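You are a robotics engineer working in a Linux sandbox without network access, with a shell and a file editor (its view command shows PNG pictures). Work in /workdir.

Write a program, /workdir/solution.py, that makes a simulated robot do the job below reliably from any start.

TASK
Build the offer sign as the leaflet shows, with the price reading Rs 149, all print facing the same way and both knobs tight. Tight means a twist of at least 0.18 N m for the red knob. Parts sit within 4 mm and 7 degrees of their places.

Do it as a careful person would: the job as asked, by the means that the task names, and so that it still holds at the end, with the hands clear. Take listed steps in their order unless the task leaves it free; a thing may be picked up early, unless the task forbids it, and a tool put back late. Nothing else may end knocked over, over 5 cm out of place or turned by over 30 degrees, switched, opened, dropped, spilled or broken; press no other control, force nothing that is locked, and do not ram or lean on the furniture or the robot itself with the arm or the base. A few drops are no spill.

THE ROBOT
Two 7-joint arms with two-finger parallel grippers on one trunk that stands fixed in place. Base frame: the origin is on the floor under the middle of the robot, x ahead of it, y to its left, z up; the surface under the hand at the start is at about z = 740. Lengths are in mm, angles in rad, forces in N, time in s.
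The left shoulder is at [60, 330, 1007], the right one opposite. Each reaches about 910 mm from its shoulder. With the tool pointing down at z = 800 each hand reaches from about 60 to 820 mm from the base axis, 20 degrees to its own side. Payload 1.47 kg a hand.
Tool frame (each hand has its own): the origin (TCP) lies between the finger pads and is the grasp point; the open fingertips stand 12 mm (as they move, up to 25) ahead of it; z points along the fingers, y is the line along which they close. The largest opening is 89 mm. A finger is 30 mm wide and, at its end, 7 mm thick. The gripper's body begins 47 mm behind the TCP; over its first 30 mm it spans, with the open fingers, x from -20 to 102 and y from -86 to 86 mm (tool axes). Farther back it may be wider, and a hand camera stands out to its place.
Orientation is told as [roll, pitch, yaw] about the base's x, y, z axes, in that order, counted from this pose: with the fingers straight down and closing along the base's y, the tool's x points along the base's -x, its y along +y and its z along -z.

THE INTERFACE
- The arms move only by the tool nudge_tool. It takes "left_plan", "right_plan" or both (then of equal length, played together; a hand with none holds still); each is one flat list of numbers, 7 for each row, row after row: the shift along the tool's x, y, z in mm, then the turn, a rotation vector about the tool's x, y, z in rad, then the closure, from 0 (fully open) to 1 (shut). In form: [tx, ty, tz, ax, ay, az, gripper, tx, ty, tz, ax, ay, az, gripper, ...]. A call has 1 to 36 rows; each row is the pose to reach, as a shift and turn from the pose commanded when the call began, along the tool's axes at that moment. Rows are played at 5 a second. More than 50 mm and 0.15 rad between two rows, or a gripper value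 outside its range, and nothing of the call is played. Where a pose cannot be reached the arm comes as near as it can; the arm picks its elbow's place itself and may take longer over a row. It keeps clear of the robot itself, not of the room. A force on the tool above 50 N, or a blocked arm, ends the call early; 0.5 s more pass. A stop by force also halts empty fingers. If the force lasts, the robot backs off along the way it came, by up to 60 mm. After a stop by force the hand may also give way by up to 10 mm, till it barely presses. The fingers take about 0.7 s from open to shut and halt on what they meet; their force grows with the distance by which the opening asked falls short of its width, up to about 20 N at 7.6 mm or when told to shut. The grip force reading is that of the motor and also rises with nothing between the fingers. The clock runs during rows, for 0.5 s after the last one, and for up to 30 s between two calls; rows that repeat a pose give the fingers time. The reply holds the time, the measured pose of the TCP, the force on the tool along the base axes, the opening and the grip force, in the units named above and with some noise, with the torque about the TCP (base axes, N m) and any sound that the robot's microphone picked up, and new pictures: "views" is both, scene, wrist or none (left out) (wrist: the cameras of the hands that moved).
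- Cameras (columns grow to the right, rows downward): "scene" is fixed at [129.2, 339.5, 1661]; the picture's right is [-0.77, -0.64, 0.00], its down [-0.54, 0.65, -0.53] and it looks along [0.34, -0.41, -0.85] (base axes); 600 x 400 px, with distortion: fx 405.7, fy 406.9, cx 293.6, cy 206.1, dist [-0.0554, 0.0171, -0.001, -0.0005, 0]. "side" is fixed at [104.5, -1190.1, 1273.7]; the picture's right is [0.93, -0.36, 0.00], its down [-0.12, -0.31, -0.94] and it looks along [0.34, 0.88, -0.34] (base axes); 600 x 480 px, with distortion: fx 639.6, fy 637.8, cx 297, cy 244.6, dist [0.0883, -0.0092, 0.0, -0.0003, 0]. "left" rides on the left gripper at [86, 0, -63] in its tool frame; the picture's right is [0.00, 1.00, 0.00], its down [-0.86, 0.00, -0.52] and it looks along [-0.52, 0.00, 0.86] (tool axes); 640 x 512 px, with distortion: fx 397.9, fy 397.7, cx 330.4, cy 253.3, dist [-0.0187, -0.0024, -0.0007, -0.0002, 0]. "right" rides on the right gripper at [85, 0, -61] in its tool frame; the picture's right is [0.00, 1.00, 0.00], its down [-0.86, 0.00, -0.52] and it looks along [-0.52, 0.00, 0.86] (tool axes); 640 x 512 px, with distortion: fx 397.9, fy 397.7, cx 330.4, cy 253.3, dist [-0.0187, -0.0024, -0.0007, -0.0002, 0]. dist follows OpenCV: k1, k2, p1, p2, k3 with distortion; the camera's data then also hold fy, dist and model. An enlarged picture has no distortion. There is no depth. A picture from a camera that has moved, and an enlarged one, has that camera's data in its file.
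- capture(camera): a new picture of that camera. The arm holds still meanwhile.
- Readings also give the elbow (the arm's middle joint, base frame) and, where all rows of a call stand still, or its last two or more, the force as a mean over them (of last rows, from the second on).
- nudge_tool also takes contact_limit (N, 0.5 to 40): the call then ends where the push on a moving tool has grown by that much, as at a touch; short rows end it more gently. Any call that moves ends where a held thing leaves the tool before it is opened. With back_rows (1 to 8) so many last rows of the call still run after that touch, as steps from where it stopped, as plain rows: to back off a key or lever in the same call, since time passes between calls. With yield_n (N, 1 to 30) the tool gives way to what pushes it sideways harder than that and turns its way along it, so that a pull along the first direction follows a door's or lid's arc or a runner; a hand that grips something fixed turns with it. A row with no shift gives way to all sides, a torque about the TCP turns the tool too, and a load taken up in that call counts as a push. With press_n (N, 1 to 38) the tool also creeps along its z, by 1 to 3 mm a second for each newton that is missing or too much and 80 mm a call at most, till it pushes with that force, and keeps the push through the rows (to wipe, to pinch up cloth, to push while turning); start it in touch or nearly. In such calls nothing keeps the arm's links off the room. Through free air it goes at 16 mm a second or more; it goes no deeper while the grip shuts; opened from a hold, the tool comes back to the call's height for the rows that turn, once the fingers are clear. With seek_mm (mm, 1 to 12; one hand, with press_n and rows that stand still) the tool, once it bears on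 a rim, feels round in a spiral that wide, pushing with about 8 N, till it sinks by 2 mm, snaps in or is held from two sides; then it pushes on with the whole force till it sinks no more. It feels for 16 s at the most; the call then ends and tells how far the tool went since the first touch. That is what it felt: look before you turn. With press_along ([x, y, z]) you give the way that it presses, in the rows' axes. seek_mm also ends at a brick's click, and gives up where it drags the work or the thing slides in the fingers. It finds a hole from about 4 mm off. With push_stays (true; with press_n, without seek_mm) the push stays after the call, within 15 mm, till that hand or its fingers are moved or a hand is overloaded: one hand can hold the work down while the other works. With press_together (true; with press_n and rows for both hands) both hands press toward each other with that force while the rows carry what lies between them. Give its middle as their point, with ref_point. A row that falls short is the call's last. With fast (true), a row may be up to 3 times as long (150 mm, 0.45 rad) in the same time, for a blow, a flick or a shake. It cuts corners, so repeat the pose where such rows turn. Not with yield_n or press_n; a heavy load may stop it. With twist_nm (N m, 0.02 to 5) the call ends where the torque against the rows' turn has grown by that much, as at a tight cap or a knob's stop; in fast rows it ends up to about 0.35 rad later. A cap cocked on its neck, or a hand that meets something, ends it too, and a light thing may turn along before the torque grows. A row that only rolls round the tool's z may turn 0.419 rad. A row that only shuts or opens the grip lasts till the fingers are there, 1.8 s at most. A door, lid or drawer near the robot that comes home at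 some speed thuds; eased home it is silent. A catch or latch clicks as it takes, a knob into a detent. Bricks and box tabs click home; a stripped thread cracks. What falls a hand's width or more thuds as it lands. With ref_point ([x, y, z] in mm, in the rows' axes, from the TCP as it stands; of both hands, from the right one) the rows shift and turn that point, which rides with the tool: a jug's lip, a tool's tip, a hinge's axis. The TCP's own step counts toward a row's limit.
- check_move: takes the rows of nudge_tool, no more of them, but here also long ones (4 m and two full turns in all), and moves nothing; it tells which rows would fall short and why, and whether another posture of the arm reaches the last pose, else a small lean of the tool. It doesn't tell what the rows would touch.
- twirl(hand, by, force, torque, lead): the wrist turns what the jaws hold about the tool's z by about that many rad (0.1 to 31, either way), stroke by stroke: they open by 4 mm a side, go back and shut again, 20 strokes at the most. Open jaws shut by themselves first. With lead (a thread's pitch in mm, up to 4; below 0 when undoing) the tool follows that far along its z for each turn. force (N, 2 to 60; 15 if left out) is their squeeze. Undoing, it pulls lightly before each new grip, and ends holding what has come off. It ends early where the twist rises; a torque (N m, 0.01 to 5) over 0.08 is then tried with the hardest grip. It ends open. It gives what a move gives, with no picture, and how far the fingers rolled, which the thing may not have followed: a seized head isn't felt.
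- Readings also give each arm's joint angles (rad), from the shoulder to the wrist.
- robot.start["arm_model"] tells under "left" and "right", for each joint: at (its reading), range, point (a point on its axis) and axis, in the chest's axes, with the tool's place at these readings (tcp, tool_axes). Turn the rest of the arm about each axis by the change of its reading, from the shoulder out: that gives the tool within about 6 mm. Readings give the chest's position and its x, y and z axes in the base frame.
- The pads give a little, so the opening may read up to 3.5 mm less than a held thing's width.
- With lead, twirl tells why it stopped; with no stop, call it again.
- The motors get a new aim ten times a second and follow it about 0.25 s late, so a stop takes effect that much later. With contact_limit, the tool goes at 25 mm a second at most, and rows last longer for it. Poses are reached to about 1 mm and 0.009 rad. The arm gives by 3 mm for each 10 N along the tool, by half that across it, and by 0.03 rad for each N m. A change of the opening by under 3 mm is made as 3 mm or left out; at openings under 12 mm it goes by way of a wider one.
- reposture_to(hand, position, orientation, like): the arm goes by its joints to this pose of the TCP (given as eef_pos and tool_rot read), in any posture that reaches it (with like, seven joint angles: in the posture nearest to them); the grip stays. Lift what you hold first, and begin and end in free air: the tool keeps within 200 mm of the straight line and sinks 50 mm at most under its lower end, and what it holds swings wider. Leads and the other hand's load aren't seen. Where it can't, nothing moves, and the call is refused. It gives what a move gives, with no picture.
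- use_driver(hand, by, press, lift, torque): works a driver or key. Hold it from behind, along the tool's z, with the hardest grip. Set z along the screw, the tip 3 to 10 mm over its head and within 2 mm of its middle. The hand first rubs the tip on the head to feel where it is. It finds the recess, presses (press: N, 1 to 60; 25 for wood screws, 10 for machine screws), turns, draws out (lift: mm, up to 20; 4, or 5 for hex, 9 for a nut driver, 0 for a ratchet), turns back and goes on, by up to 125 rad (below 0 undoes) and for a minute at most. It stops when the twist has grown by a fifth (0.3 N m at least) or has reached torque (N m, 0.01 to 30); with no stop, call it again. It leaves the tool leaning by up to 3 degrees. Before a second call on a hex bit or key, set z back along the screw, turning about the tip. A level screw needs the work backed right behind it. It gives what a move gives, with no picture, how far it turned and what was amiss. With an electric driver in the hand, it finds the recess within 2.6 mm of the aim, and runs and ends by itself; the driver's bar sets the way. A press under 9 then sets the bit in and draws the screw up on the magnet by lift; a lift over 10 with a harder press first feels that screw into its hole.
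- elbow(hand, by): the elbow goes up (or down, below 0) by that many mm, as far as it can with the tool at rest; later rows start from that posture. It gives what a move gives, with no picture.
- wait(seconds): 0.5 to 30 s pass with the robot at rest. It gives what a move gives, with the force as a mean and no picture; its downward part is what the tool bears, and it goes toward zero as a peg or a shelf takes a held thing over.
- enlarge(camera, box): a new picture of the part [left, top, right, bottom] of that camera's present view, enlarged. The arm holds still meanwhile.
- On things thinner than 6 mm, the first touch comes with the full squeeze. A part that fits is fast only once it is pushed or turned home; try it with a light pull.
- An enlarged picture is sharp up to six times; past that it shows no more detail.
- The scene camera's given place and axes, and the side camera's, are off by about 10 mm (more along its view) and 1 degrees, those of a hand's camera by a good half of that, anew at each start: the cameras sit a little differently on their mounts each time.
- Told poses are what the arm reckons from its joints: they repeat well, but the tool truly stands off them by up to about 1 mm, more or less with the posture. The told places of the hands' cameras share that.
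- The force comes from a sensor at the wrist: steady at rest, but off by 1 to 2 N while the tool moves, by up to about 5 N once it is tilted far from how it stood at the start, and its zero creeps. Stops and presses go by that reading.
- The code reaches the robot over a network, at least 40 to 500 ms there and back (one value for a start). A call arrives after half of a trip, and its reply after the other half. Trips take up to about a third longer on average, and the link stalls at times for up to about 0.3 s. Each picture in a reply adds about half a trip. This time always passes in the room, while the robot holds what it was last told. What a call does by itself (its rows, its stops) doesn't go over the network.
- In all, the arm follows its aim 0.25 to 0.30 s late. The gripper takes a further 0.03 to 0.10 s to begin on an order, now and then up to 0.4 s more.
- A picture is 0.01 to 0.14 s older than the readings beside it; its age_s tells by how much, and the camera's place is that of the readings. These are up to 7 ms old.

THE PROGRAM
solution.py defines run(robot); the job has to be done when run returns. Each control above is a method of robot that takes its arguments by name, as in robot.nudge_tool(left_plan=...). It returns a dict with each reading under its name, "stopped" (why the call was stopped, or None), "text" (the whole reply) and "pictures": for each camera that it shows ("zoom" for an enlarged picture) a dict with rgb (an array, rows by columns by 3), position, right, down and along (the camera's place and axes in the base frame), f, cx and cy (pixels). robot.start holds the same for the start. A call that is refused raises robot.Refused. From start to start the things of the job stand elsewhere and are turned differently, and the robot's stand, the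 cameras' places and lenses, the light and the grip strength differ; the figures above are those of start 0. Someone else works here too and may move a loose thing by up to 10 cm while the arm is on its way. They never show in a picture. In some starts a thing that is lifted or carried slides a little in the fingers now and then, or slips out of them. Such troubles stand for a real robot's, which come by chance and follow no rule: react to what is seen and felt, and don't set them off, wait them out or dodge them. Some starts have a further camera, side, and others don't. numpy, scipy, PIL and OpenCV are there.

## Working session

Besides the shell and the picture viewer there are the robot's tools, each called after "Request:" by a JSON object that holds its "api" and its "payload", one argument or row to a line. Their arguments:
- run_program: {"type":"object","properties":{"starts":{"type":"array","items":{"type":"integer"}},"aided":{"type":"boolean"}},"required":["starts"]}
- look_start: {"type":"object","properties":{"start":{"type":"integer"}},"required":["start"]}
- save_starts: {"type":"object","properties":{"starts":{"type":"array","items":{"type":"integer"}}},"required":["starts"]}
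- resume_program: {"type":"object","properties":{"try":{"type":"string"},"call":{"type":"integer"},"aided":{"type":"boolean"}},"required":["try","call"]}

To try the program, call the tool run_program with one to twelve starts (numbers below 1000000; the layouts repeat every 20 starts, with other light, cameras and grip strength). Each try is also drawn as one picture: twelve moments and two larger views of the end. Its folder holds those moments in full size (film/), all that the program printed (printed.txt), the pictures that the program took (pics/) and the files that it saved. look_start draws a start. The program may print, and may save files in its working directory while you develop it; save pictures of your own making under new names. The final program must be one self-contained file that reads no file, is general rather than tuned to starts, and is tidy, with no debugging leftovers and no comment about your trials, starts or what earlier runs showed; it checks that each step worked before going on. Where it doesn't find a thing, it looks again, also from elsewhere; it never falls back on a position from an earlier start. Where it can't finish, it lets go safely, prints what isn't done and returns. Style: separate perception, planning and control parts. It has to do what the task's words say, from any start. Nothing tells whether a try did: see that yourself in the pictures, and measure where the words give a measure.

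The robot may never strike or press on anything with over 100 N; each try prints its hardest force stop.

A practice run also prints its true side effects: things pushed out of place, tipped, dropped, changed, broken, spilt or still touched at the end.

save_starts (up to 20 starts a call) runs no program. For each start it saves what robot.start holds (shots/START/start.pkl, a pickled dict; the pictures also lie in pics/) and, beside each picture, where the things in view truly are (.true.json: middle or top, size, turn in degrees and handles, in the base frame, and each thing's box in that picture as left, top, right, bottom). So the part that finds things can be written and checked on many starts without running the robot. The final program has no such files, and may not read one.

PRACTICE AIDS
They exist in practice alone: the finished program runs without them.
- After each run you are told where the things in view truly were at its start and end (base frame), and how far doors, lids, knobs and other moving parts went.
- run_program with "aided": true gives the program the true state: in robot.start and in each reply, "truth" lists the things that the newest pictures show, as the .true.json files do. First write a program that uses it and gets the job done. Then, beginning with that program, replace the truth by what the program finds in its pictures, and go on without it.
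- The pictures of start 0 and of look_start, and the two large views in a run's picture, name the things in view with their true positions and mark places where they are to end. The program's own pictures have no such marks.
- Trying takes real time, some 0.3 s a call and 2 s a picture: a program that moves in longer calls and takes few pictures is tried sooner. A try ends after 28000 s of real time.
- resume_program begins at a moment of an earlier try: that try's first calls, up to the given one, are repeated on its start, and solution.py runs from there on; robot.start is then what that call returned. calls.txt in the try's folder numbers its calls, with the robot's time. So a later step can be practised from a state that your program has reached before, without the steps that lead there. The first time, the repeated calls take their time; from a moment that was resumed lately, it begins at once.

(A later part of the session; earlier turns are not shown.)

```bash
cd /workdir; wc -l src/*.py; ls runs | tail -15; cat src/g_job.py
```

```text
   203 src/a_geom.py
   173 src/b_parts.py
   364 src/c_vision.py
   402 src/d_find.py
   409 src/e_plan.py
   141 src/f_control.py
   581 src/g_job.py
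  2273 total
038_start82
039_start82
040_start82
041_start100
041_start102
041_start104
041_start107
041_start108
041_start109
041_start110
041_start112
041_start113
041_start114
041_start118
041_start119
from f_control import *

# =============================================================================
# Control: the job
# =============================================================================

# The leaflet's steps: the part, what it is fitted to, and where.
STEPS = [
    *(("post", "foot", (x, 0, PLATE_TOP)) for x in (-SPAN, SPAN)),
    ("price rail", "foot", (0, 0, COLLAR_TOP)),
    *((text, "price rail", (x, 0, 6)) for text, x in POCKETS.items()),
    ("top rail", "foot", (0, 0, SHOULDER)),
    *(("knob", "top rail", (x, 0, STUD_TOP - SHOULDER - 4.8)) for x in (-SPAN, SPAN)),
    ("poster", "top rail", (0, 0, RAIL_TOP - SHOULDER)),
]
# Where to try a part on its hole, in units of the hole's capture.
PECKS = [np.zeros(3)] + [radius * turn(EZ, angle) @ EY for radius, angles in (
    (1, (0, 180, 60, 240, 120, 300)), (1.9, (90, 270, 30, 210, 150, 330, 0, 180))) for angle in angles]


class Unfinished(Exception):
    """The job can't go on."""


# Besides plain setbacks, pictures that show nothing of use can upset the sums.
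TROUBLES = Setback, ValueError, cv2.error


class Job:
    """Builds the sign, with one arm at work and the other out of the way."""

    def __init__(self, robot):
        readings = dict(robot.start)
        self.arms = {hand: Arm(robot, hand, readings) for hand in ("left", "right")}
        self.arm = self.arms["left"]
        self.scene = Scene()
        self.spurned, self.pulled = [], []

    # ----- arms

    def park(self, arm):
        arm.travel(pose((330, 480 * arm.side, 1080), tool_axes(90 * arm.side)), self.scene.obstacles())
        if arm.contortion > 0.6:
            arm.unwind()

    def use(self, arm):
        """Makes an arm the working one. An arm whose joints are winding toward their ends starts afresh."""
        if arm is not self.arm or arm.contortion > 1.5:
            self.park(self.arm)
        self.arm = arm

    def nearer_arm(self, place):
        return self.arms["left" if place[1] > 0 else "right"]

    def back_off(self, by=STANDOFF):
        self.arm.shift_to(self.arm.reach.drawn_in(standoff(self.arm.aim, by)), 25)

    # ----- looking

    def look_at(self, target, yaw, elevation, distance_to, leeway=75):
        """A list of the one view that comes nearest to the wish; empty if there is no place to look from."""
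        arm, obstacles = self.arm, self.scene.obstacles()
        T = viewpoint(arm.reach, np.array(target, float), yaw, elevation, distance_to, obstacles, arm.cargo, leeway)
        if T is None:
            return []
        arm.travel(T, obstacles, OPEN)
        return [arm.look()]

    def look_round(self, target, distance_to, elevation=62):
        """Views of a place from both sides."""
        bearing = heading(target - self.arm.reach.shoulder)
        twists = (60, 300) if self.arm.twist < 180 else (300, 60)
        return [view for twist in twists for view in self.look_at(target, bearing + twist, elevation, distance_to, 30)]

    def sweep(self, ahead):
        """Views of the whole table from both hands."""
        views = []
        for arm in sorted(self.arms.values(), key=lambda arm: arm is not self.arm):
            self.use(arm)
            own = []
            for aside, yaw, distance_to in ((140, 15, 500), (320, 50, 440), (300, 305, 440)):
                own += self.look_at((ahead, aside * arm.side, TABLE), yaw * arm.side, 62, distance_to)
            if arm.camera.table_colour is None:
                arm.camera.table_colour = table_colour(own)
            views += own
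        return views

    def survey(self):
        """Finds the foot, calibrates both cameras on it, and finds the parts."""
        scene, views = self.scene, []
        for arm in self.arms.values():
            arm.raise_elbow()
        self.park(self.arms["right"])
        for ahead in (590, 470, 700, 590):
            views = views[-12:] + self.sweep(ahead)
            sightings = agreeing([sighting for view in views[-6:] for sighting in foot_sightings(view)])
            if not sightings:
                continue
            scene.foot = Body("foot", level(max(sightings, key=lambda sighting: sighting[1].support)[1].pose))
            scene.table = Table(views, scene.foot)
            for arm in sorted(self.arms.values(), key=lambda arm: arm is not self.arm):
                self.use(arm)
                close = [view for yaw, elevation in ((275, 70), (20, 55), (75, 75))
                         for view in self.look_at(scene.foot.middle, yaw * arm.side, elevation, 320)]
                own = [sighting for sighting in sightings if sighting[0].camera is arm.camera]
                own += [found for view in close for found in foot_sightings(view)]
                foot = calibrate(arm.camera, agreeing(own), [view for view in views + close if view.camera is arm.camera])
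                if foot is None:
                    break
                scene.foot.pose, views = foot, views + close
            else:
                scene.table = Table(views, scene.foot)
                scene.take_stock(views)
                return
        raise Unfinished("the foot isn't to be found")

    def find_sign(self):
        """Measures the foot anew, wherever it has got to."""
        scene = self.scene
        for distance_to in (330, 440, 520):
            views = self.look_round(scene.foot.middle, distance_to)
            if views and scene.follow_sign(views, 6):
                return
            sightings = agreeing([sighting for view in views for sighting in foot_sightings(view)])
            if sightings:
                scene.move_sign(level(sightings[-1][1].pose))
        raise Unfinished("the foot isn't to be found")

    def search(self, place):
        self.use(self.nearer_arm(place))
        views = self.look_round(np.array([*place[:2], TABLE + 20]), 400)
        if len(views) > 1:
            self.scene.take_stock(views)

    def read(self, part):
        """Looks at a block or the price rail until its front is known."""
        scene, views = self.scene, list(part.views)
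        self.use(self.nearer_arm(part.middle))
        bearing = heading(part.middle - self.arm.reach.shoulder)
        if part.pose[:3, 1] @ (turn(EZ, bearing) @ EX - 2 * EZ) < 0:
            part.pose = part.pose @ HALF_TURN
        prints = scene.study(part, views)
        for aside in (0, 20, -20):
            inward = part.pose[:3, 1]
            if part.read or inward[2] > 0.6:
                break
            yaw = heading(inward) + aside if inward[2] > -0.6 else bearing + 60 * self.arm.side + 3 * aside
            fresh = self.look_at(part.middle, yaw, 45 if inward[2] > -0.6 else 65, 280, 45)
            views += fresh
            prints = scene.study(part, views)
            if prints == [None, None] and not part.read:
                part.pose = part.pose @ HALF_TURN
            for other in scene.loose:
                if fresh and other.kind == "block" and not other.read and other is not part:
                    scene.study(other, other.views + fresh)
        if not part.read and prints != [None, ""] and part.pose[2, 2] > -0.5:
            scene.loose.remove(part)
        part.read = True

    def find(self, kind):
        """Loose parts of a kind, or else blocks that may be it; looks further afield until there is one."""
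        scene = self.scene
        places = [scene.foot.middle + (0, aside, 0) for aside in (-280, 280, 0)]
        places += [(x, y) for x in (450, 700) for y in (-130, -400, 130, 400)]
        for place in [None, *places]:
            if place is not None:
                self.search(place)
            for part in sorted(scene.loose, key=lambda part: part.middle[0]):
                if family(part.kind) == family(kind) and not part.read and all(
                        other.kind != kind or not other.read for other in scene.loose):
                    self.read(part)
            for wanted in (kind, family(kind)):
                parts = [part for part in scene.loose if part.kind == wanted and part.read]
                if parts:
                    return parts
        raise Unfinished(f"the {kind} isn't to be found")

    def lose(self, part):
        """Looks for a part that isn't where it was thought to be."""
        if part in self.scene.loose:
            self.scene.loose.remove(part)
        self.search(part.middle)

    # ----- drawing things near

    def draw_foot_near(self):
        """Slides the foot over the table until both hands reach both of its sockets."""
        scene, reaches = self.scene, {hand: arm.reach for hand, arm in self.arms.items()}
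        for _ in range(4):
            if workable(scene.foot.pose, reaches.values(), scene.table.clutter, 682):
                return
            plan = plan_drag(scene.foot.pose, reaches, scene.room(scene.foot), scene.obstacles(scene.foot),
                             scene.table.clutter)
            if plan is None:
                return
            hand, grasp, poses = plan
            self.use(self.arms[hand])
            arm = self.arm
            arm.travel(standoff(poses[0] @ grasp.tool), scene.obstacles(), grasp.opening)
            if scene.follow_sign([arm.look()]) and gap(scene.foot.pose, poses[0])[0] < 8:
                tools = [scene.foot.pose @ inverse(poses[0]) @ T @ grasp.tool for T in poses]
                arm.shift_to(standoff(tools[0]))
                if not arm.line(tools[0], contact_limit=6):
                    arm.set_fingers(0)
                    if abs(arm.opening - grasp.width) < 4:
                        arm.play(tools[1:], contact_limit=22)
                        scene.move_sign(level(arm.tool @ inverse(grasp.tool)))
                    arm.set_fingers(grasp.opening)
                self.back_off()
            self.find_sign()

    def draw_tray_near(self, part):
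        """Pulls the tray of a part that lies too far off a little nearer, once at most; tells whether it tried."""
        scene, arm = self.scene, self.nearer_arm(part.middle)
        tray, far = scene.table.tray_under(part), np.linalg.norm((part.middle - arm.reach.shoulder)[:2]) > 690
        plan = far and tray and tray not in self.pulled and plan_pull(arm.reach, tray, scene.obstacles(tray))
        if not plan:
            return False
        tool, shift = plan
        self.use(arm)
        arm.travel(standoff(tool), scene.obstacles(), 36)
        if not arm.line(tool, contact_limit=5):
            arm.set_fingers(0)
            if not arm.empty:
                self.pulled.append(tray)
                arm.line(shifted(tool, shift), 10, contact_limit=10)
                scene.move_tray(tray, difference(arm.tool, tool)[:3] * (1, 1, 0))
            arm.set_fingers(36)
        self.back_off()
        return True

    # ----- picking and setting down

    def line_up(self, part, grasp):
        """Brings the open fingers over a part, looks at it from there, and returns the pose in which to grasp it."""
        arm, scene = self.arm, self.scene
        views = [view for view in part.views if view.camera is arm.camera][-3:]
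        for _ in range(3):
            expected = grasp_pose(part, grasp)
            if len(views) < 2:
                views = views + self.look_at(part.middle, attitude(expected)[1] + 70, 55, 260, 135)
            arm.travel(standoff(expected), scene.obstacles(), grasp.opening)
            if not scene.follow_part(part, views + [arm.look()]):
                self.lose(part)
                raise Setback(f"the {part.kind} has moved")
            views, tool = part.views[:-1], grasp_pose(part, grasp)
            if np.all(np.less(gap(tool, expected), (5, 5))):
                break
        arm.play([*between(arm.aim, standoff(tool)), standoff(tool)])
        return tool

    def pick(self, part, grasp):
        arm, scene = self.arm, self.scene
        tool = self.line_up(part, grasp)
        self.spurned.append(tool)
        if arm.line(tool, contact_limit=6) and gap(arm.tool, tool)[0] > 4:
            raise Setback(f"the fingers met something at the {part.kind}")
        rest = arm.wrench()
        arm.set_fingers(0)
        if arm.empty or not 0.6 * grasp.width - 3 < arm.opening < 1.2 * grasp.width + 3:
            arm.set_fingers(grasp.opening)
            self.back_off()
            self.lose(part)
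            raise Setback(f"the fingers didn't close on the {part.kind}")
        scene.loose.remove(part)
        grip = inverse(arm.tool) @ tool @ inverse(grasp.held)
        arm.hold(part, shifted(grip, (inverse(grasp.held)[1, 3] - grip[1, 3]) * EY), grasp.opening)
        low, obstacles = arm.aim, scene.obstacles()
        arm.shift_to(raised(low, 18), 4)
        if (rest - arm.wrench())[2] > (0.95 if part.kind == "poster" else 1.7):
            arm.line(low, 4, contact_limit=8)
            arm.let_go()
            scene.loose.append(part)
            raise Setback(f"the {part.kind} doesn't come free")
        self.spurned.pop()
        lifts = [height for height in range(34, 140, 15)
                 if clearance(raised(low, height), arm.opening, obstacles, arm.cargo) > 6]
        arm.shift_to(raised(low, min(lifts, default=34)), 15)
        self.check_grip(arm.look())

    def check_grip(self, view):
        """Updates how the held part sits in the fingers."""
        arm = self.arm
        pads = arm.tool @ pose((0, 0, fingertip(arm.opening) - 12))
        if arm.empty:
            raise Setback(f"the {arm.load.kind} has slipped out")
        if arm.load.kind != "poster":
            result = follow(arm.load, [view], self.scene.bodies(), pads, (1.2, 0.4, 1.2), (0.6, 2, 0.6), 5)
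            if result.support > 0.35:
                arm.load.pose, arm.grip = result.pose, inverse(arm.tool) @ result.pose

    def set_down(self, goal):
        """Stands the held part on the bare table, as upright as it can, and if possible ready to go to its goal."""
        arm, scene, part = self.arm, self.scene, self.arm.load
        grasp, obstacles = arm.grasp, scene.obstacles()
        T = plan_set_down(arm.reach, part, grasp, goal, scene.room(), obstacles)
        if T is None:
            raise Unfinished(f"there is no room for the {part.kind}")
        arm.travel(raised(T, 45) @ grasp.held, obstacles)
        self.check_grip(arm.look())
        arm.shift_to(raised(T, 12) @ inverse(arm.grip))
        arm.line(T @ inverse(arm.grip), 4, contact_limit=4)
        arm.let_go(arm.opening + SLACK)
        arm.shift_to(standoff(arm.aim, 20), 5)
        self.back_off(40)
        scene.loose.append(part)
        part.read = part.kind != "block"
        views = self.look_round(part.middle, 280)
        if not (views and scene.follow_part(part, views) and part.support > 0.62
                and rests(part, scene.bodies(part), scene.table)):
            self.lose(part)

    def take_anyhow(self, part):
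        """Picks up a part that can't be fitted from where it lies."""
        obstacles, options = self.scene.obstacles(part), []
        for arm in self.arms.values():
            for cost, grasp in pick_options(arm.reach, part, self.untried(part, passing_grasps(part)), obstacles):
                rotation, drop = righted(part, grasp)
                options.append((cost - 12 * rotation[2, 2] + 0.5 * drop, arm, grasp))
        if not options:
            raise Unfinished(f"the {part.kind} can't be grasped")
        _, arm, grasp = min(options, key=lambda option: option[0])
        self.use(arm)
        self.pick(part, grasp)

    def untried(self, part, grasps):
        return [grasp for grasp in grasps if grasp and not any(
            np.all(np.less(gap(grasp_pose(part, grasp), T), (8, 10))) for T in self.spurned)]

    # ----- fitting

    def sight(self, host):
        """Measures the sign and the held part from where the hand is, and tells whether the sign shows."""
        view, scene = self.arm.look(), self.scene
        self.check_grip(view)
        if not scene.follow_sign([view]):
            return False
        if host is not scene.foot:
            result = follow(host, [view], scene.bodies(), host.centred, (1.0, 1.0, 0.2), (0.2, 0.1, 0.5), 2.5)
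            if result.support > 0.45:
                host.pose = result.pose
        return True

    def insert(self, host, seat):
        """Tries the held part on its hole, seats it and lets go; tells whether it went in."""
        arm, way = self.arm, HANDLING[self.arm.load.kind]
        tries = [0, 0]

        def tool_at(height):
            first, second = (way.capture * PECKS[count] for count in tries)
            nudge = pose((first + second) / 2, turn(EZ, np.degrees((second[1] - first[1]) / (2 * SPAN))))
            return raised(host.pose @ nudge @ seat, height) @ inverse(arm.grip)

        self.use(arm)
        arm.travel(tool_at(way.clear), self.scene.obstacles())
        if not self.sight(host):
            self.find_sign()
            arm.travel(tool_at(way.clear), self.scene.obstacles())
            self.sight(host)
        if way.clear > way.entry + 20:
            arm.shift_to(tool_at(way.clear))
            if arm.line(tool_at(way.entry + 10), contact_limit=5):
                raise Setback(f"the {arm.load.kind} met something on its way down")
            self.sight(host)
        while max(tries) < len(PECKS):
            arm.shift_to(tool_at(way.entry + 6))
            rest = arm.wrench()
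            arm.line(tool_at(way.entry - 4.2), 4)
            push = arm.wrench() - rest
            if push[2] < 1.8 and np.linalg.norm(push[3:]) < 0.2:
                if way.entry > 5:
                    arm.line(tool_at(0.3), 10, contact_limit=8)
                if arm.tool[2, 3] < tool_at(4.5)[2, 3]:
                    if way.skew:
                        arm.line(arm.aim @ arm.grip @ pose(rotation=turn(EZ, way.skew)) @ inverse(arm.grip))
                    arm.let_go()
                    return True
                push = np.r_[EZ, 0, 0, 0]
            along = (arm.tool[:3, 3] + np.cross(EZ, push[3:]) / max(push[2], 1) * 1000 - arm.load.middle) @ host.pose[:3, 0]
            ends = [along < 45, along > -45] if "rail" in arm.load.kind else [True, True]
            arm.line(raised(arm.aim, tool_at(way.entry + 10)[2, 3] - arm.aim[2, 3]), 10)
            tries = [count + missed for count, missed in zip(tries, ends)]
            self.sight(host)
        return False

    def confirm(self, part):
        """Checks from two sides that a part sits where it should; if not, it no longer counts as fitted."""
        arm, scene, way = self.arm, self.scene, HANDLING[part.kind]
        self.back_off(max(STANDOFF, way.clear if part.kind == "price rail" else 0))
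        views, yaw = [arm.look()], attitude(arm.aim)[1] + (70 if arm.twist < 180 else -70)
        self.use(arm)
        views += self.look_at(part.middle, yaw, 52, 260, 135)
        scene.follow_sign(views)
        result = follow(part, views, scene.bodies(), part.centred, 1.5, (1.5, 1, 1) if "rail" in part.kind else 2)
        seen = Body(part.kind, result.pose, part.shape)
        if result.support > 0.4 and np.linalg.norm(seen.middle - part.middle) < 4 and lean(seen.pose) < 6:
            if "rail" in part.kind:
                part.pose = level(seen.pose, part.pose[2, 3])
            return True
        scene.fitted.remove(part)
        if result.support > 0.55:
            part.pose, part.views = result.pose, views
            scene.loose.append(part)
        else:
            self.lose(part)
        raise Setback(f"the {part.kind} isn't seated")

    def tighten(self, knob, rail):
        """Runs a knob down in quick strokes, and draws it tight in small steps."""
        plans = [(*plan_strokes(arm.reach, knob, rail, self.scene.obstacles(knob, rail)), arm) for arm in self.arms.values()]
        _, tool_at, arm = min(plans, key=lambda plan: plan[0] + 2 * (plan[2] is not self.arm))
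        self.use(arm)

        def arc(end):
            start = wrap(heading(arm.aim[:3, 1]) - heading(tool_at(0)[:3, 1]))
            return [tool_at(angle) for angle in np.linspace(start, end, int(abs(end - start) / 8.2) + 2)[1:]]

        def torque():
            push = arm.wrench() - rest
            return push[5] + np.cross(arm.tool[:3, 3] - knob.middle, push[:3])[2] / 1000

        def take_hold():
            rows = [arm.aim, *arc(STROKE), tool_at(STROKE), tool_at(STROKE)]
            arm.play(rows, [1 - 34 / OPEN] * (len(rows) - 1) + [1.0])
            if not 22 < arm.opening < 31:
                raise Setback("the knob isn't between the fingers")

        def draw_tight():
            peak = 0
            for angle in np.arange(STROKE - 3, -STROKE - 1, -3):
                arm.play([tool_at(angle)])
                now = torque()
                peak = max(peak, now)
                if now > 0.27 or peak > 0.2 and now < peak - 0.03:
                    break
            return peak

        arm.travel(raised(tool_at(0), 30), self.scene.obstacles(), 38)
        if arm.line(tool_at(0), contact_limit=6):
            raise Setback("the fingers met something at the knob")
        rest, snug, peaks = arm.wrench(), False, [0]
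        for _ in range(45):
            take_hold()
            if snug:
                peaks.append(draw_tight())
                snug = peaks[-1] > 0.09
            else:
                snug = arm.play(arc(-STROKE), twist_nm=0.12) or torque() > 0.09
            if peaks[-1] > 0.27 or sum(peak > 0.2 for peak in peaks) > 1 or sum(peak > 0.15 for peak in peaks) > 3:
                break
        arm.set_fingers(36)
        self.back_off()
        if max(peaks) < 0.19:
            raise Setback("the knob doesn't tighten")
        knob.pose = pose((*knob.pose[:2, 3], TABLE + RAIL_TOP), knob.pose[:3, :3])

    def recover(self):
        """Gets the working hand clear after a setback."""
        arm = self.arm
        arm.call("wait", seconds=1)
        if not arm.load:
            arm.set_fingers(max(arm.opening, min(arm.opening + 12, 50)))
        with suppress(Setback):
            self.back_off(35)

    def trace_slip(self, goal):
        """Opens the fingers from which a part has slipped. Right over its seat, it may have dropped in."""
        part = self.arm.load
        self.arm.let_go()
        if np.linalg.norm((part.pose - goal)[:2, 3]) < 8:
            part.pose = goal
            self.scene.fitted.append(part)
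        else:
            self.lose(part)

    def fetch(self, kind, goal):
        """Picks up a part of a kind, if possible so that it can be seated at the goal."""
        parts, plans = self.find(kind), []
        for part, arm in itertools.product(parts, self.arms.values()):
            if part.kind == kind:
                cost, grasp = plan_fitting(arm.reach, part, self.untried(part, fitting_grasps(part)), goal,
                                           self.scene.obstacles(part))
                plans.append((cost + 0.5 * (arm is not self.nearer_arm(part.middle)), arm, part, grasp))
        _, arm, part, grasp = min(plans, key=lambda plan: plan[0], default=[None] * 4)
        if grasp:
            self.use(arm)
            self.pick(part, grasp)
        elif not self.draw_tray_near(parts[0]):
            self.take_anyhow(parts[0])

    def install(self, kind, host_kind, place):
        """One attempt at one of the leaflet's steps, from wherever the last attempt ended."""
        scene, seat = self.scene, pose(place)
        host = next(body for body in [scene.foot, *scene.fitted] if body.kind == host_kind)
        if self.arm.load and self.arm.empty:
            self.trace_slip(host.pose @ seat)
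        for part in scene.fitted:
            if part.kind == kind and gap(part.pose, host.pose @ seat)[0] < 20:
                return self.confirm(part)
        if not self.arm.load:
            self.fetch(kind, host.pose @ seat)
        part = self.arm.load
        if not part:
            return False
        cost, yaw = plan_seating(self.arm.reach, part, self.arm.grasp, host.pose @ seat, scene.obstacles())
        if part.kind == kind and cost < np.inf:
            if self.insert(host, seat @ pose(rotation=turn(EZ, yaw))):
                part.pose = host.pose @ seat
                scene.fitted.append(part)
                return self.confirm(part)
            self.back_off(HANDLING[kind].clear)
        if kind != "poster":
            self.set_down(host.pose @ seat)
        return False

    def tighten_last(self):
        self.tighten(self.scene.fitted[-1], next(body for body in self.scene.fitted if body.kind == "top rail"))

    def inspect(self):
        """Looks the finished sign over from both sides."""
        views = self.look_round(self.scene.foot.middle + 90 * EZ, 340, 42)
        if not (views and self.scene.follow_sign(views)):
            self.find_sign()
            return False
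        missing = [part.kind for part in self.scene.fitted if self.scene.is_lacking(part, views)]
        if missing:
            raise Unfinished(f"the sign lacks the {' and the '.join(missing)}")
        return True

    def withdraw(self):
        """Puts down whatever is held, and takes the hand away."""
        arm = self.arm
        if arm.empty:
            arm.load = None
        with suppress(*TROUBLES, Unfinished):
            if arm.load:
                self.recover()
                self.set_down(self.scene.foot.pose)
        with suppress(*TROUBLES):
            if arm.load:
                arm.line(raised(arm.aim, TABLE - arm.load.bottom), contact_limit=4)
                arm.let_go()
                self.back_off()
        with suppress(*TROUBLES, Unfinished):
            self.persist(self.park, self.arm)

    def persist(self, action, *arguments):
        """Repeats an action until it says that it is done."""
        reason, setback = "nothing came of it", False
        for _ in range(10):
            try:
                if setback:
                    self.recover()
                setback = False
                if action(*arguments) is not False:
                    return
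            except TROUBLES as trouble:
                reason, setback = str(trouble), True
        raise Unfinished(reason)

    def build(self):
        """Does the job, and returns a report."""
        tasks = [("find the parts", self.survey), ("draw the foot near", self.draw_foot_near)]
        for step in STEPS:
            tasks.append((f"fit the {step[0]}", self.install, *step))
            if step[0] == "knob":
                tasks.append(("tighten the knob", self.tighten_last))
        tasks.append(("check the sign", self.inspect))
        report = "The sign is built."
        for number, (_, *action) in enumerate(tasks):
            try:
                self.persist(*action)
            except Unfinished as reason:
                report = f"Stopped, as {reason}. Not done: {', '.join(task[0] for task in tasks[number:])}."
                break
        self.withdraw()
        return report


def run(robot):
    print(Job(robot).build())
```

```bash
cd /workdir; cat src/e_plan.py
```

```text
from d_find import *

# =============================================================================
# Planning: reach, clearance and routes
# =============================================================================

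OPEN = 88.7
ROW_SHIFT, ROW_TURN = 48, 0.145


def tool_axes(yaw, pitch=0):
    return turn(EZ, yaw) @ turn(EY, pitch) @ TOOL_DOWN


def attitude(T):
    """A tool's lean from straight down as a rotation vector, and its yaw."""
    axis = np.cross(-EZ, T[:3, 2])
    swing = unit(axis) * np.arctan2(np.linalg.norm(axis), -T[2, 2])
    return swing, heading(-Rotation.from_rotvec(-swing).apply(T[:3, 0]))


def between(start, end, shift=ROW_SHIFT, angle=ROW_TURN):
    """Rows from one pose straight to another."""
    step = difference(end, start)
    count = int(np.ceil(max(np.linalg.norm(step[:3]) / shift, np.linalg.norm(step[3:]) / angle, 1)))
    return [stepped(start, step * k / count) for k in range(1, count + 1)]


class Reach:
    """What one arm can reach, reckoned from where its wrist has to be."""

    def __init__(self, shoulder):
        self.shoulder = shoulder

    def wrist(self, T):
        return T[:3, 3] - 246.7 * T[:3, 2] - self.shoulder

    def stretch(self, T):
        wrist, along = self.wrist(T), T[:3, 2]
        return np.linalg.norm(wrist - 76 * unit(wrist - along * (wrist @ along)))

    def twist(self, T):
        """The tool's yaw against the arm, from 0 to 360 degrees; the last joint's stop lies at both ends."""
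        return (attitude(T)[1] - heading(self.wrist(T))) % 360

    def strain(self, T):
        """0 for an easy pose, 1 or more for one out of reach."""
        return max(0, (self.stretch(T) - 560) / 80, (abs(self.twist(T) - 180) - 110) / 45,
                   (240 - np.linalg.norm(self.wrist(T)[:2])) / 90)

    def drawn_in(self, T):
        inward = unit(-self.wrist(T) * (1, 1, 0))
        while self.stretch(T) > 630 and self.wrist(T) @ inward < 0:
            T = shifted(T, 5 * inward)
        return T


def clearance(T, opening, obstacles, load=None, floor=TABLE):
    """The room round a hand and its load, which is a shape and its pose in the tool frame; 40 mm at most."""
    least = 40
    for frame, boxes in [(T, hand_boxes(opening))] + ([(T @ load[1], load[0].boxes)] if load else []):
        corners = apply(frame, box_corners(boxes).reshape(-1, 3))
        near = obstacles[((obstacles > corners.min(axis=0) - 40) & (obstacles < corners.max(axis=0) + 40)).all(axis=1)]
        least = min(least, distance(apply(inverse(frame), near), boxes), corners[:, 2].min() - floor)
    return least


def route(reach, start, twist, goal, opening, obstacles, load):
    """Rows through free air to a goal, over or round what is in the way, or None."""
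    (swing, yaw), (last_swing, last_yaw) = attitude(start), attitude(goal)
    sweep = reach.twist(goal) - twist - wrap(reach.twist(start) - twist)
    sweep += wrap(last_yaw - yaw - sweep)
    angle = np.radians(abs(sweep)) + np.linalg.norm(last_swing - swing)

    def at(position, share):
        lean_now = Rotation.from_rotvec(swing + share * (last_swing - swing)).as_matrix()
        return pose(position, lean_now @ tool_axes(yaw + share * sweep))

    def rows(stops, fineness):
        for (a, done), (b, share) in zip(stops, stops[1:]):
            count = int(np.ceil(fineness * max(np.linalg.norm(b - a) / ROW_SHIFT, (share - done) * angle / ROW_TURN)))
            yield from (at(a + (b - a) * k / count, done + (share - done) * k / count) for k in range(1, count + 1))
            if count and share in (0, 1):
                yield at(b, share)

    def room(T):
        return clearance(T, opening, obstacles, load, TABLE + 35)

    ends = [(T[:3, 3], room(T)) for T in (start, goal)]

    def passable(T):
        needed = min(20, *(least - 2 + 0.15 * np.linalg.norm(T[:3, 3] - place) for place, least in ends))
        return reach.stretch(T) < 644 and room(T) > needed

    first, last = start[:3, 3], goal[:3, 3]
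    ways = [[(first, 0), (last, 1)]]
    for height in np.arange(max(first[2], last[2]), 1200, 35):
        for bend in (0, -130, 130):
            places = (first, 0), ((first + last) / 2 + bend * EX, 0.5), (last, 1)
            high = [(reach.drawn_in(at((*place[:2], height), share))[:3, 3], share) for place, share in places]
            ways.append([(first, 0), *high, (last, 1)])
    return next((list(rows(way, 1)) for way in ways if all(map(passable, rows(way, 2)))), None)


def looking_at(target, yaw, elevation, distance_to):
    """The tool pose from which a hand's camera has the target in the middle of its picture."""
    axes = tool_axes(yaw, elevation - 58.9)
    return pose(target - axes @ ((86, 0, -62) + distance_to * np.array([-0.517, 0, 0.856])), axes)


def viewpoint(reach, target, yaw, elevation, distance_to, obstacles, load=None, leeway=75):
    """A pose to look from that is as near the wish as reach and room allow, or None."""
    options = []
    for aside, tilt, further in itertools.product(range(-leeway, leeway + 1, 15), (0, -10, 10, -20), (0, 50, 110)):
        wish = looking_at(target, yaw + aside, elevation + tilt, distance_to + further)
        T = reach.drawn_in(wish)
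        off, strain = gap(T, wish)[0] / distance_to, reach.strain(T)
        if strain < 0.9 and off < 0.3 and elevation + tilt > 30:
            options.append((abs(aside) / 30 + abs(tilt) / 12 + further / 70 + 6 * off + strain ** 2, T))
    options.sort(key=lambda option: option[0])
    return next((T for _, T in options if clearance(T, OPEN, obstacles, load, TABLE + 30) > 25), None)


# =============================================================================
# Planning: grasps
# =============================================================================

STANDOFF = 55
SLACK = 8
STROKE = 36
PAD = lattice((-13.5, 0, -22.5), (13.5, 0, -1.5), 3)


@dataclass
class Handling:
    """How a kind of part is held, and how it goes in."""
    width: float        # between the fingers
    opening: float      # to come and go with
    spots: list         # where the middle of the pads may be, as (x, z)
    floor: float        # the fingers stay above this z
    pitches: tuple
    entry: float        # how far above its seat it meets its hole
    clear: float        # how far above its seat it is clear of everything
    capture: float      # how far off it still finds its hole
    skew: float = 0.0   # how far it is turned once seated: a tab that lies flush on a wall can be jolted out


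BLOCK = Handling(20, 44, [(0, 53)], 25, (0, 15, 30, 45), 10, 78, 1.3, 2.5)
HANDLING = {
    "post": Handling(12, 40, [(0, 112), (0, 88)], 62, (0, 20, 45), 22, 36, 2.0),
    "price rail": Handling(26, 46, [(25, 15), (-25, 15), (0, 15), (45, 15), (-45, 15)], 3, (0, 15, 30), 80.4, 114, 1.6),
    "top rail": Handling(10, 30, [(0, 24), (30, 24), (-30, 24)], 12, (0, 15, 30), 21, 34, 1.8),
    "knob": Handling(26.7, 45, [(0, 19)], 3, (0, 22), 4.8, 18, 1.25),
    "poster": Handling(1.2, 24, [(0, 60), (-30, 60), (30, 60)], 35, (0, 15, 30), 16, 30, 1.5),
    **dict.fromkeys(["block", *BLOCK_WIDTHS], BLOCK),
}


@dataclass(eq=False)
class Grasp:
    """The tool in a part's frame as the fingers come, and once they have squared the part up."""
    tool: np.ndarray
    held: np.ndarray
    width: float
    opening: float
    cost: float = 0.0


def approach(T):
    """The most downward way in which open fingers can pass a part."""
    return unit(T[2, 1] * T[:3, 1] - EZ)


def grasp_pose(part, grasp):
    """Where the tool takes a part. The poster is stood upright in its slot, or it would bind there."""
    if part.kind == "poster" and lean(part.pose) < 10:
        upright = pose(rotation=turn(EX, -np.degrees(np.arcsin(part.pose[2, 1]))))
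        return part.centred @ upright @ pose(-part.shape.middle) @ grasp.tool
    return part.pose @ grasp.tool


def standoff(T, by=STANDOFF):
    return shifted(T, -by * approach(T))


def grasp_at(part, spot, axes, width, opening, cost, floor=-np.inf, skew=np.eye(3)):
    """A grasp with the pads on a spot, drawn back until the fingers clear the ground; None if too little is held."""
    held, skew = pose(spot + (12 - fingertip(width)) * axes[:, 2], axes), pose(spot - skew @ spot, skew)
    corners = box_corners(finger_boxes(opening)).reshape(-1, 3) + (0, 0, fingertip(width) - fingertip(opening))
    for _ in range(30):
        if (apply(held, corners)[:, 2].min() > floor - 0.1
                and distance(apply(inverse(held), part.shape.skin), finger_boxes(opening)[-1:]) > 4
                and apply(part.pose @ skew @ held, corners)[:, 2].min() > part.bottom + 2.4):
            break
        held = shifted(held, -axes[:, 2])
    pads = apply(held, PAD + (0, 0, fingertip(width)))[:, None]
    area = 9 * ((pads > part.shape.boxes[:, 0]) & (pads < part.shape.boxes[:, 1])).all(axis=2).any(axis=1).sum()
    return Grasp(skew @ held, held, width, opening, cost + 300 / area) if area >= 60 else None


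def fitting_grasps(part):
    """The grasps with which a part can be put into the sign."""
    way = HANDLING[part.kind]
    yaws = np.arange(0, 360, 360 / max(2, part.shape.symmetry))
    pitches = sorted({sign * pitch for pitch in way.pitches for sign in (1, -1)})
    for (rank, (x, z)), yaw, pitch in itertools.product(enumerate(way.spots), yaws, pitches):
        axes = tool_axes(yaw, pitch)
        if (part.pose[:3, :3] @ axes)[2, 2] < -np.cos(np.radians(53)):
            yield grasp_at(part, np.array([x, 0, z]), axes, way.width, way.opening, 0.3 * rank + abs(pitch) / 10, way.floor)


def passing_grasps(part):
    """Grasps by which a part can be lifted however it lies: square on two faces, or eased toward level fingers."""
    rotation, corners = part.pose[:3, :3], part.shape.corners
    across = [turn(EZ, 36 * k) @ EY for k in range(5)] if part.kind == "knob" else np.eye(3)
    for axis, sign, pitch in itertools.product(across, (1, -1), (0, 22, -22, 45, -45)):
        closing, extent = sign * rotation @ axis, corners @ axis
        slope, width = np.degrees(np.arcsin(np.clip(closing[2], -1, 1))), np.ptp(extent)
        frame = rotation.T @ turn(EZ, heading(closing) - 90)
        axes = frame @ turn(EX, slope) @ turn(EY, pitch) @ TOOL_DOWN
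        spots = [part.shape.middle + axis * ((extent.max() + extent.min()) / 2 - part.shape.middle @ axis)]
        if "rail" in part.kind:
            spots.append(spots[0] + axes[:, 2] * (((corners - spots[0]) @ axes[:, 2]).min() - 1) * (pitch == 0))
            spots = [spot + offset * EX for spot in spots for offset in (0, 35, -35)]
        for spot, ease in itertools.product(spots, (0, np.clip(slope, -20, 20))):
            if width < 56 and abs(slope - ease) < 46:
                cost = abs(pitch) / 20 + abs(spot[0]) / 30 + abs(ease) / 20
                yield grasp_at(part, spot, axes, width, width + 18, cost, skew=turn(frame[:, 0], -ease))


def pose_cost(reach, T, opening, obstacles, rise, floor=TABLE):
    """How awkward a pose and the one above it are; infinite if they can't be taken."""
    strain = max(reach.strain(T), reach.strain(standoff(T, rise)))
    room = clearance(T, opening, obstacles, None, floor) if strain < 1 else 0
    if room < 1 or clearance(standoff(T, 30), opening, obstacles) < 1:
        return np.inf
    return 3 * strain ** 4 + 4 * ramp(-room, -8, -1)


def pick_options(reach, part, grasps, obstacles):
    """The grasps that a hand can take, with their costs, the best first."""
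    options = [(grasp.cost + pose_cost(reach, grasp_pose(part, grasp), grasp.opening, obstacles, STANDOFF), grasp)
               for grasp in grasps if grasp]
    return sorted((option for option in options if option[0] < np.inf), key=lambda option: option[0])


def plan_seating(reach, part, grasp, goal, obstacles):
    """The cost and the turn about the seat's axis of the best way to seat a part that is held so."""
    if grasp.held[2, 2] > -np.cos(np.radians(53)):
        return np.inf, 0
    return min((pose_cost(reach, goal @ pose(rotation=turn(EZ, yaw)) @ grasp.held, grasp.opening, obstacles,
                          HANDLING[part.kind].clear), yaw) for yaw in np.arange(0, 360, 360 / part.shape.symmetry))


def plan_fitting(reach, part, grasps, goal, obstacles):
    """The cost and grasp of the best way to pick a part up and seat it; infinite and None if there is none."""
    best = np.inf, None
    for cost, grasp in pick_options(reach, part, grasps, obstacles):
        if cost > best[0]:
            break
        best = min(best, (cost + plan_seating(reach, part, grasp, goal, obstacles)[0], grasp), key=lambda plan: plan[0])
    return best


def righted(part, grasp):
    """The most upright attitude in which a hand can set a part down, and the height from which it has to let go."""
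    rotation = part.pose[:3, :3]
    tool = rotation @ grasp.held[:3, :3]
    options = [Rotation.align_vectors([EZ], [rotation[:, 2]])[0].as_matrix(), np.eye(3)]
    options += [turn(tool[:, 1], angle) for angle in (90, -90)] + [turn(tool[:, 0], angle) for angle in (45, -45)]
    options = [option @ rotation for option in options if (option @ tool)[2, 2] < -np.cos(np.radians(53))]
    best = max(options, key=lambda option: option[2, 2], default=rotation)
    if best[2, 2] < min(0.95, rotation[2, 2] + 0.3):
        best = rotation
    fingers = apply(grasp.held, box_corners(finger_boxes(grasp.width + SLACK)).reshape(-1, 3))
    return best, max(0.5, 2.5 + (part.shape.corners @ best[2]).min() - (fingers @ best[2]).min())


def set_down_poses(reach, part, grasp, room, obstacles):
    """Poses on the bare table at which a held part can be let go; near, roomy and easy places come first."""
    rotation, drop = righted(part, grasp)
    places, rooms = GRID[::14, ::14].reshape(-1, 2), room[::14, ::14].ravel()
    away, out = (np.linalg.norm(places - point[:2], axis=1) for point in (part.middle, reach.shoulder))
    order = np.argsort(away + np.maximum(out, 550) - 3 * np.minimum(rooms, 70))
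    for margin, limit in ((40, 1.5), (22, 3.5), (8, 7)):
        for place, yaw in itertools.product(places[order][rooms[order] > margin][:200], range(0, 360, 20)):
            T = resting(part.shape, turn(EZ, yaw) @ rotation, place, TABLE + drop)
            if (map_values(room, apply(T, part.shape.core)).min() > margin
                    and pose_cost(reach, T @ grasp.held, grasp.width + SLACK, obstacles, STANDOFF, TABLE - 8) < limit):
                yield T


def plan_set_down(reach, part, grasp, goal, room, obstacles):
    """Where to let go of a part so that it can next be fitted, or else be turned more upright; None without room."""
    poses = itertools.islice(set_down_poses(reach, part, grasp, room, obstacles), 150)
    stands = [Body(part.kind, T, part.shape) for T in poses]
    if not stands:
        return None
    fitting = list(fitting_grasps(stands[0]))
    righting = [way for way in passing_grasps(stands[0])
                if way and righted(stands[0], way)[0][2, 2] > stands[0].pose[2, 2] + 0.3]
    ready = (stand for stand in stands if plan_fitting(reach, stand, fitting, goal, obstacles)[0] < 7)
    turnable = (stand for stand in stands if any(cost < 6 for cost, _ in pick_options(reach, stand, righting, obstacles)))
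    return next(itertools.chain(ready, turnable, stands)).pose


def plan_strokes(reach, knob, rail, obstacles):
    """The cost of the best way to turn a knob, and a function that gives the tool's pose at each angle of a stroke.

    The fingers stand a little outside the knob's middle, so as to pass the ridge, and may lean to reach further.
    """
    outward = np.sign((knob.middle - rail.middle) @ rail.pose[:3, 0]) * rail.pose[:3, 0]
    axis = pose((*knob.pose[:2, 3], TABLE), turn(EZ, heading(outward)))

    def strokes(yaw, pitch):
        tips = pose((8, 0, max(165.5, 160 + 16 * np.sin(np.radians(pitch)))), turn(EY, -pitch) @ tool_axes(yaw))
        return lambda angle: axis @ pose(rotation=turn(EZ, angle)) @ tips @ pose((0, 0, -fingertip(27)))

    def awkwardness(yaw, pitch):
        tools = [strokes(yaw, pitch)(angle) for angle in (-STROKE, 0, STROKE)]
        strain = max(reach.strain(T) for T in [*tools, raised(tools[1], 30)])
        return (3 * strain ** 4 + pitch / 10 - sum(min(clearance(T, 34, obstacles), 6) for T in tools)
                + 100 * (strain > 1 or np.ptp([reach.twist(T) for T in tools]) > 180))

    cost, *way = min((awkwardness(*way), *way) for way in itertools.product((0, 180), (0, 14, 27)))
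    return cost, strokes(*way)


# =============================================================================
# Planning: drawing things near
# =============================================================================

AXLE = 60


def sockets(foot):
    return apply(foot, [(-SPAN, 0, 0), (SPAN, 0, 0)])


def workable(foot, reaches, clutter, limit):
    """Whether both hands reach both sockets, with room to work."""
    far = max(np.linalg.norm((place - reach.shoulder)[:2]) for place in sockets(foot) for reach in reaches)
    return far < limit and all(clearance(foot @ pose((x, 0, height), tool_axes(yaw)), 45, clutter) > 10
                               for x, height in ((-60, 140), (60, 140), (-108, 190), (108, 190)) for yaw in (0, 180))


def trailed(foot, end, first, run, second):
    """The foot's poses when it is led by one socket: it swings about a point near its other end like a trailer."""
    axle = pose((-end * AXLE, 0, 0))
    poses = [foot @ axle]
    for step in (pose(rotation=turn(EZ, first)), pose((run, 0, 0)), pose(rotation=turn(EZ, second))):
        poses += between(poses[-1], poses[-1] @ step, 10, 0.06)
    return [T @ inverse(axle) for T in poses]


def drag_options(foot, end, room, reaches):
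    """Swing, run and swing that keep the foot on the bare table, with costs that favour an easy reach."""
    swings, runs = np.arange(-96, 97, 6), np.arange(-220, 221, 10)
    first, run, second = np.meshgrid(swings, runs, swings, indexing="ij")
    way = np.exp(1j * np.radians(heading(foot[:3, 0]) + first))
    axle = complex(*apply(foot, (-end * AXLE, 0, 0))[:2]) + run * way
    way = way * np.exp(1j * np.radians(second))
    rim = lattice((-125, -50), (125, 50), 25)
    rim = rim[(np.abs(rim) == (125, 50)).any(axis=1)] @ (1, 1j) + end * AXLE
    spots = axle[..., None] + way[..., None] * rim
    margin = map_values(room, np.stack([spots.real, spots.imag], axis=-1)).min(axis=-1)
    i, j = len(swings) // 2, len(runs) // 2
    free = margin >= min(8, margin[i, j, i])

    def unbroken(passable, middle, axis):
        halves = np.split(passable, [middle], axis)
        before = np.flip(np.logical_and.accumulate(np.flip(halves[0], axis), axis), axis)
        return np.concatenate([before, np.logical_and.accumulate(halves[1], axis)], axis)

    free = unbroken(free[:, j:j + 1, i:i + 1], i, 0) & unbroken(free[:, :, i:i + 1], j, 1) & unbroken(free, i, 2)
    far = np.max([np.abs(axle + way * (end * AXLE + x) - complex(*reach.shoulder[:2]))
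                  for x in (-SPAN, SPAN) for reach in reaches], axis=0)
    cost = 6 * np.maximum(far, 660) + 1.5 * (np.abs(first) + np.abs(second)) + 0.5 * np.abs(run) - 6 * np.minimum(margin, 25)
    return [(value, end, *moves) for value, *moves in zip(cost[free], first[free], run[free], second[free])]


def plan_drag(foot, reaches, room, obstacles, clutter):
    """The hand, its grasp on a socket and the foot's poses that bring the foot within easy reach, or None."""
    options = sorted(option for end in (1, -1) for option in drag_options(foot, end, room, reaches.values()))
    for _, end, *moves in options[:3000]:
        poses = trailed(foot, end, *moves)
        if not workable(poses[-1], reaches.values(), clutter, np.inf):
            continue
        for yaw, (hand, reach) in itertools.product((0, 180, 90, 270), reaches.items()):
            tool = pose((end * SPAN, 0, PLATE_TOP + 4 + fingertip(22.8)), tool_axes(yaw))
            grasp = Grasp(tool, tool, 22.8, 45)
            tools = [T @ grasp.tool for T in [*poses[::3], poses[-1]]]
            if (np.ptp([reach.twist(T) for T in tools]) < 200
                    and all(pose_cost(reach, T, grasp.opening, obstacles, STANDOFF) < 2.5 for T in tools)):
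                return hand, grasp, poses
    return None


def plan_pull(reach, tray, obstacles):
    """Where a hand can pinch the near rim of a tray, and the shift that draws the tray a little nearer; or None."""
    toward = apply(inverse(tray.pose), reach.shoulder)
    outward = max((EX, EY, -EX, -EY), key=lambda way: way @ toward)
    rim = ((tray.shape.corners @ outward).max() - 2) * outward + (8.5 + fingertip(4)) * EZ
    shift = 30 * tray.pose[:3, :3] @ outward
    for aside, yaw in itertools.product((0, 40, -40, 80, -80), (90, -90)):
        tool = tray.pose @ pose(rim + aside * np.cross(EZ, outward), tool_axes(heading(outward) + yaw))
        if all(pose_cost(reach, T, 36, obstacles, STANDOFF) < 3 for T in (tool, shifted(tool, shift))):
            return tool, shift
    return None
```

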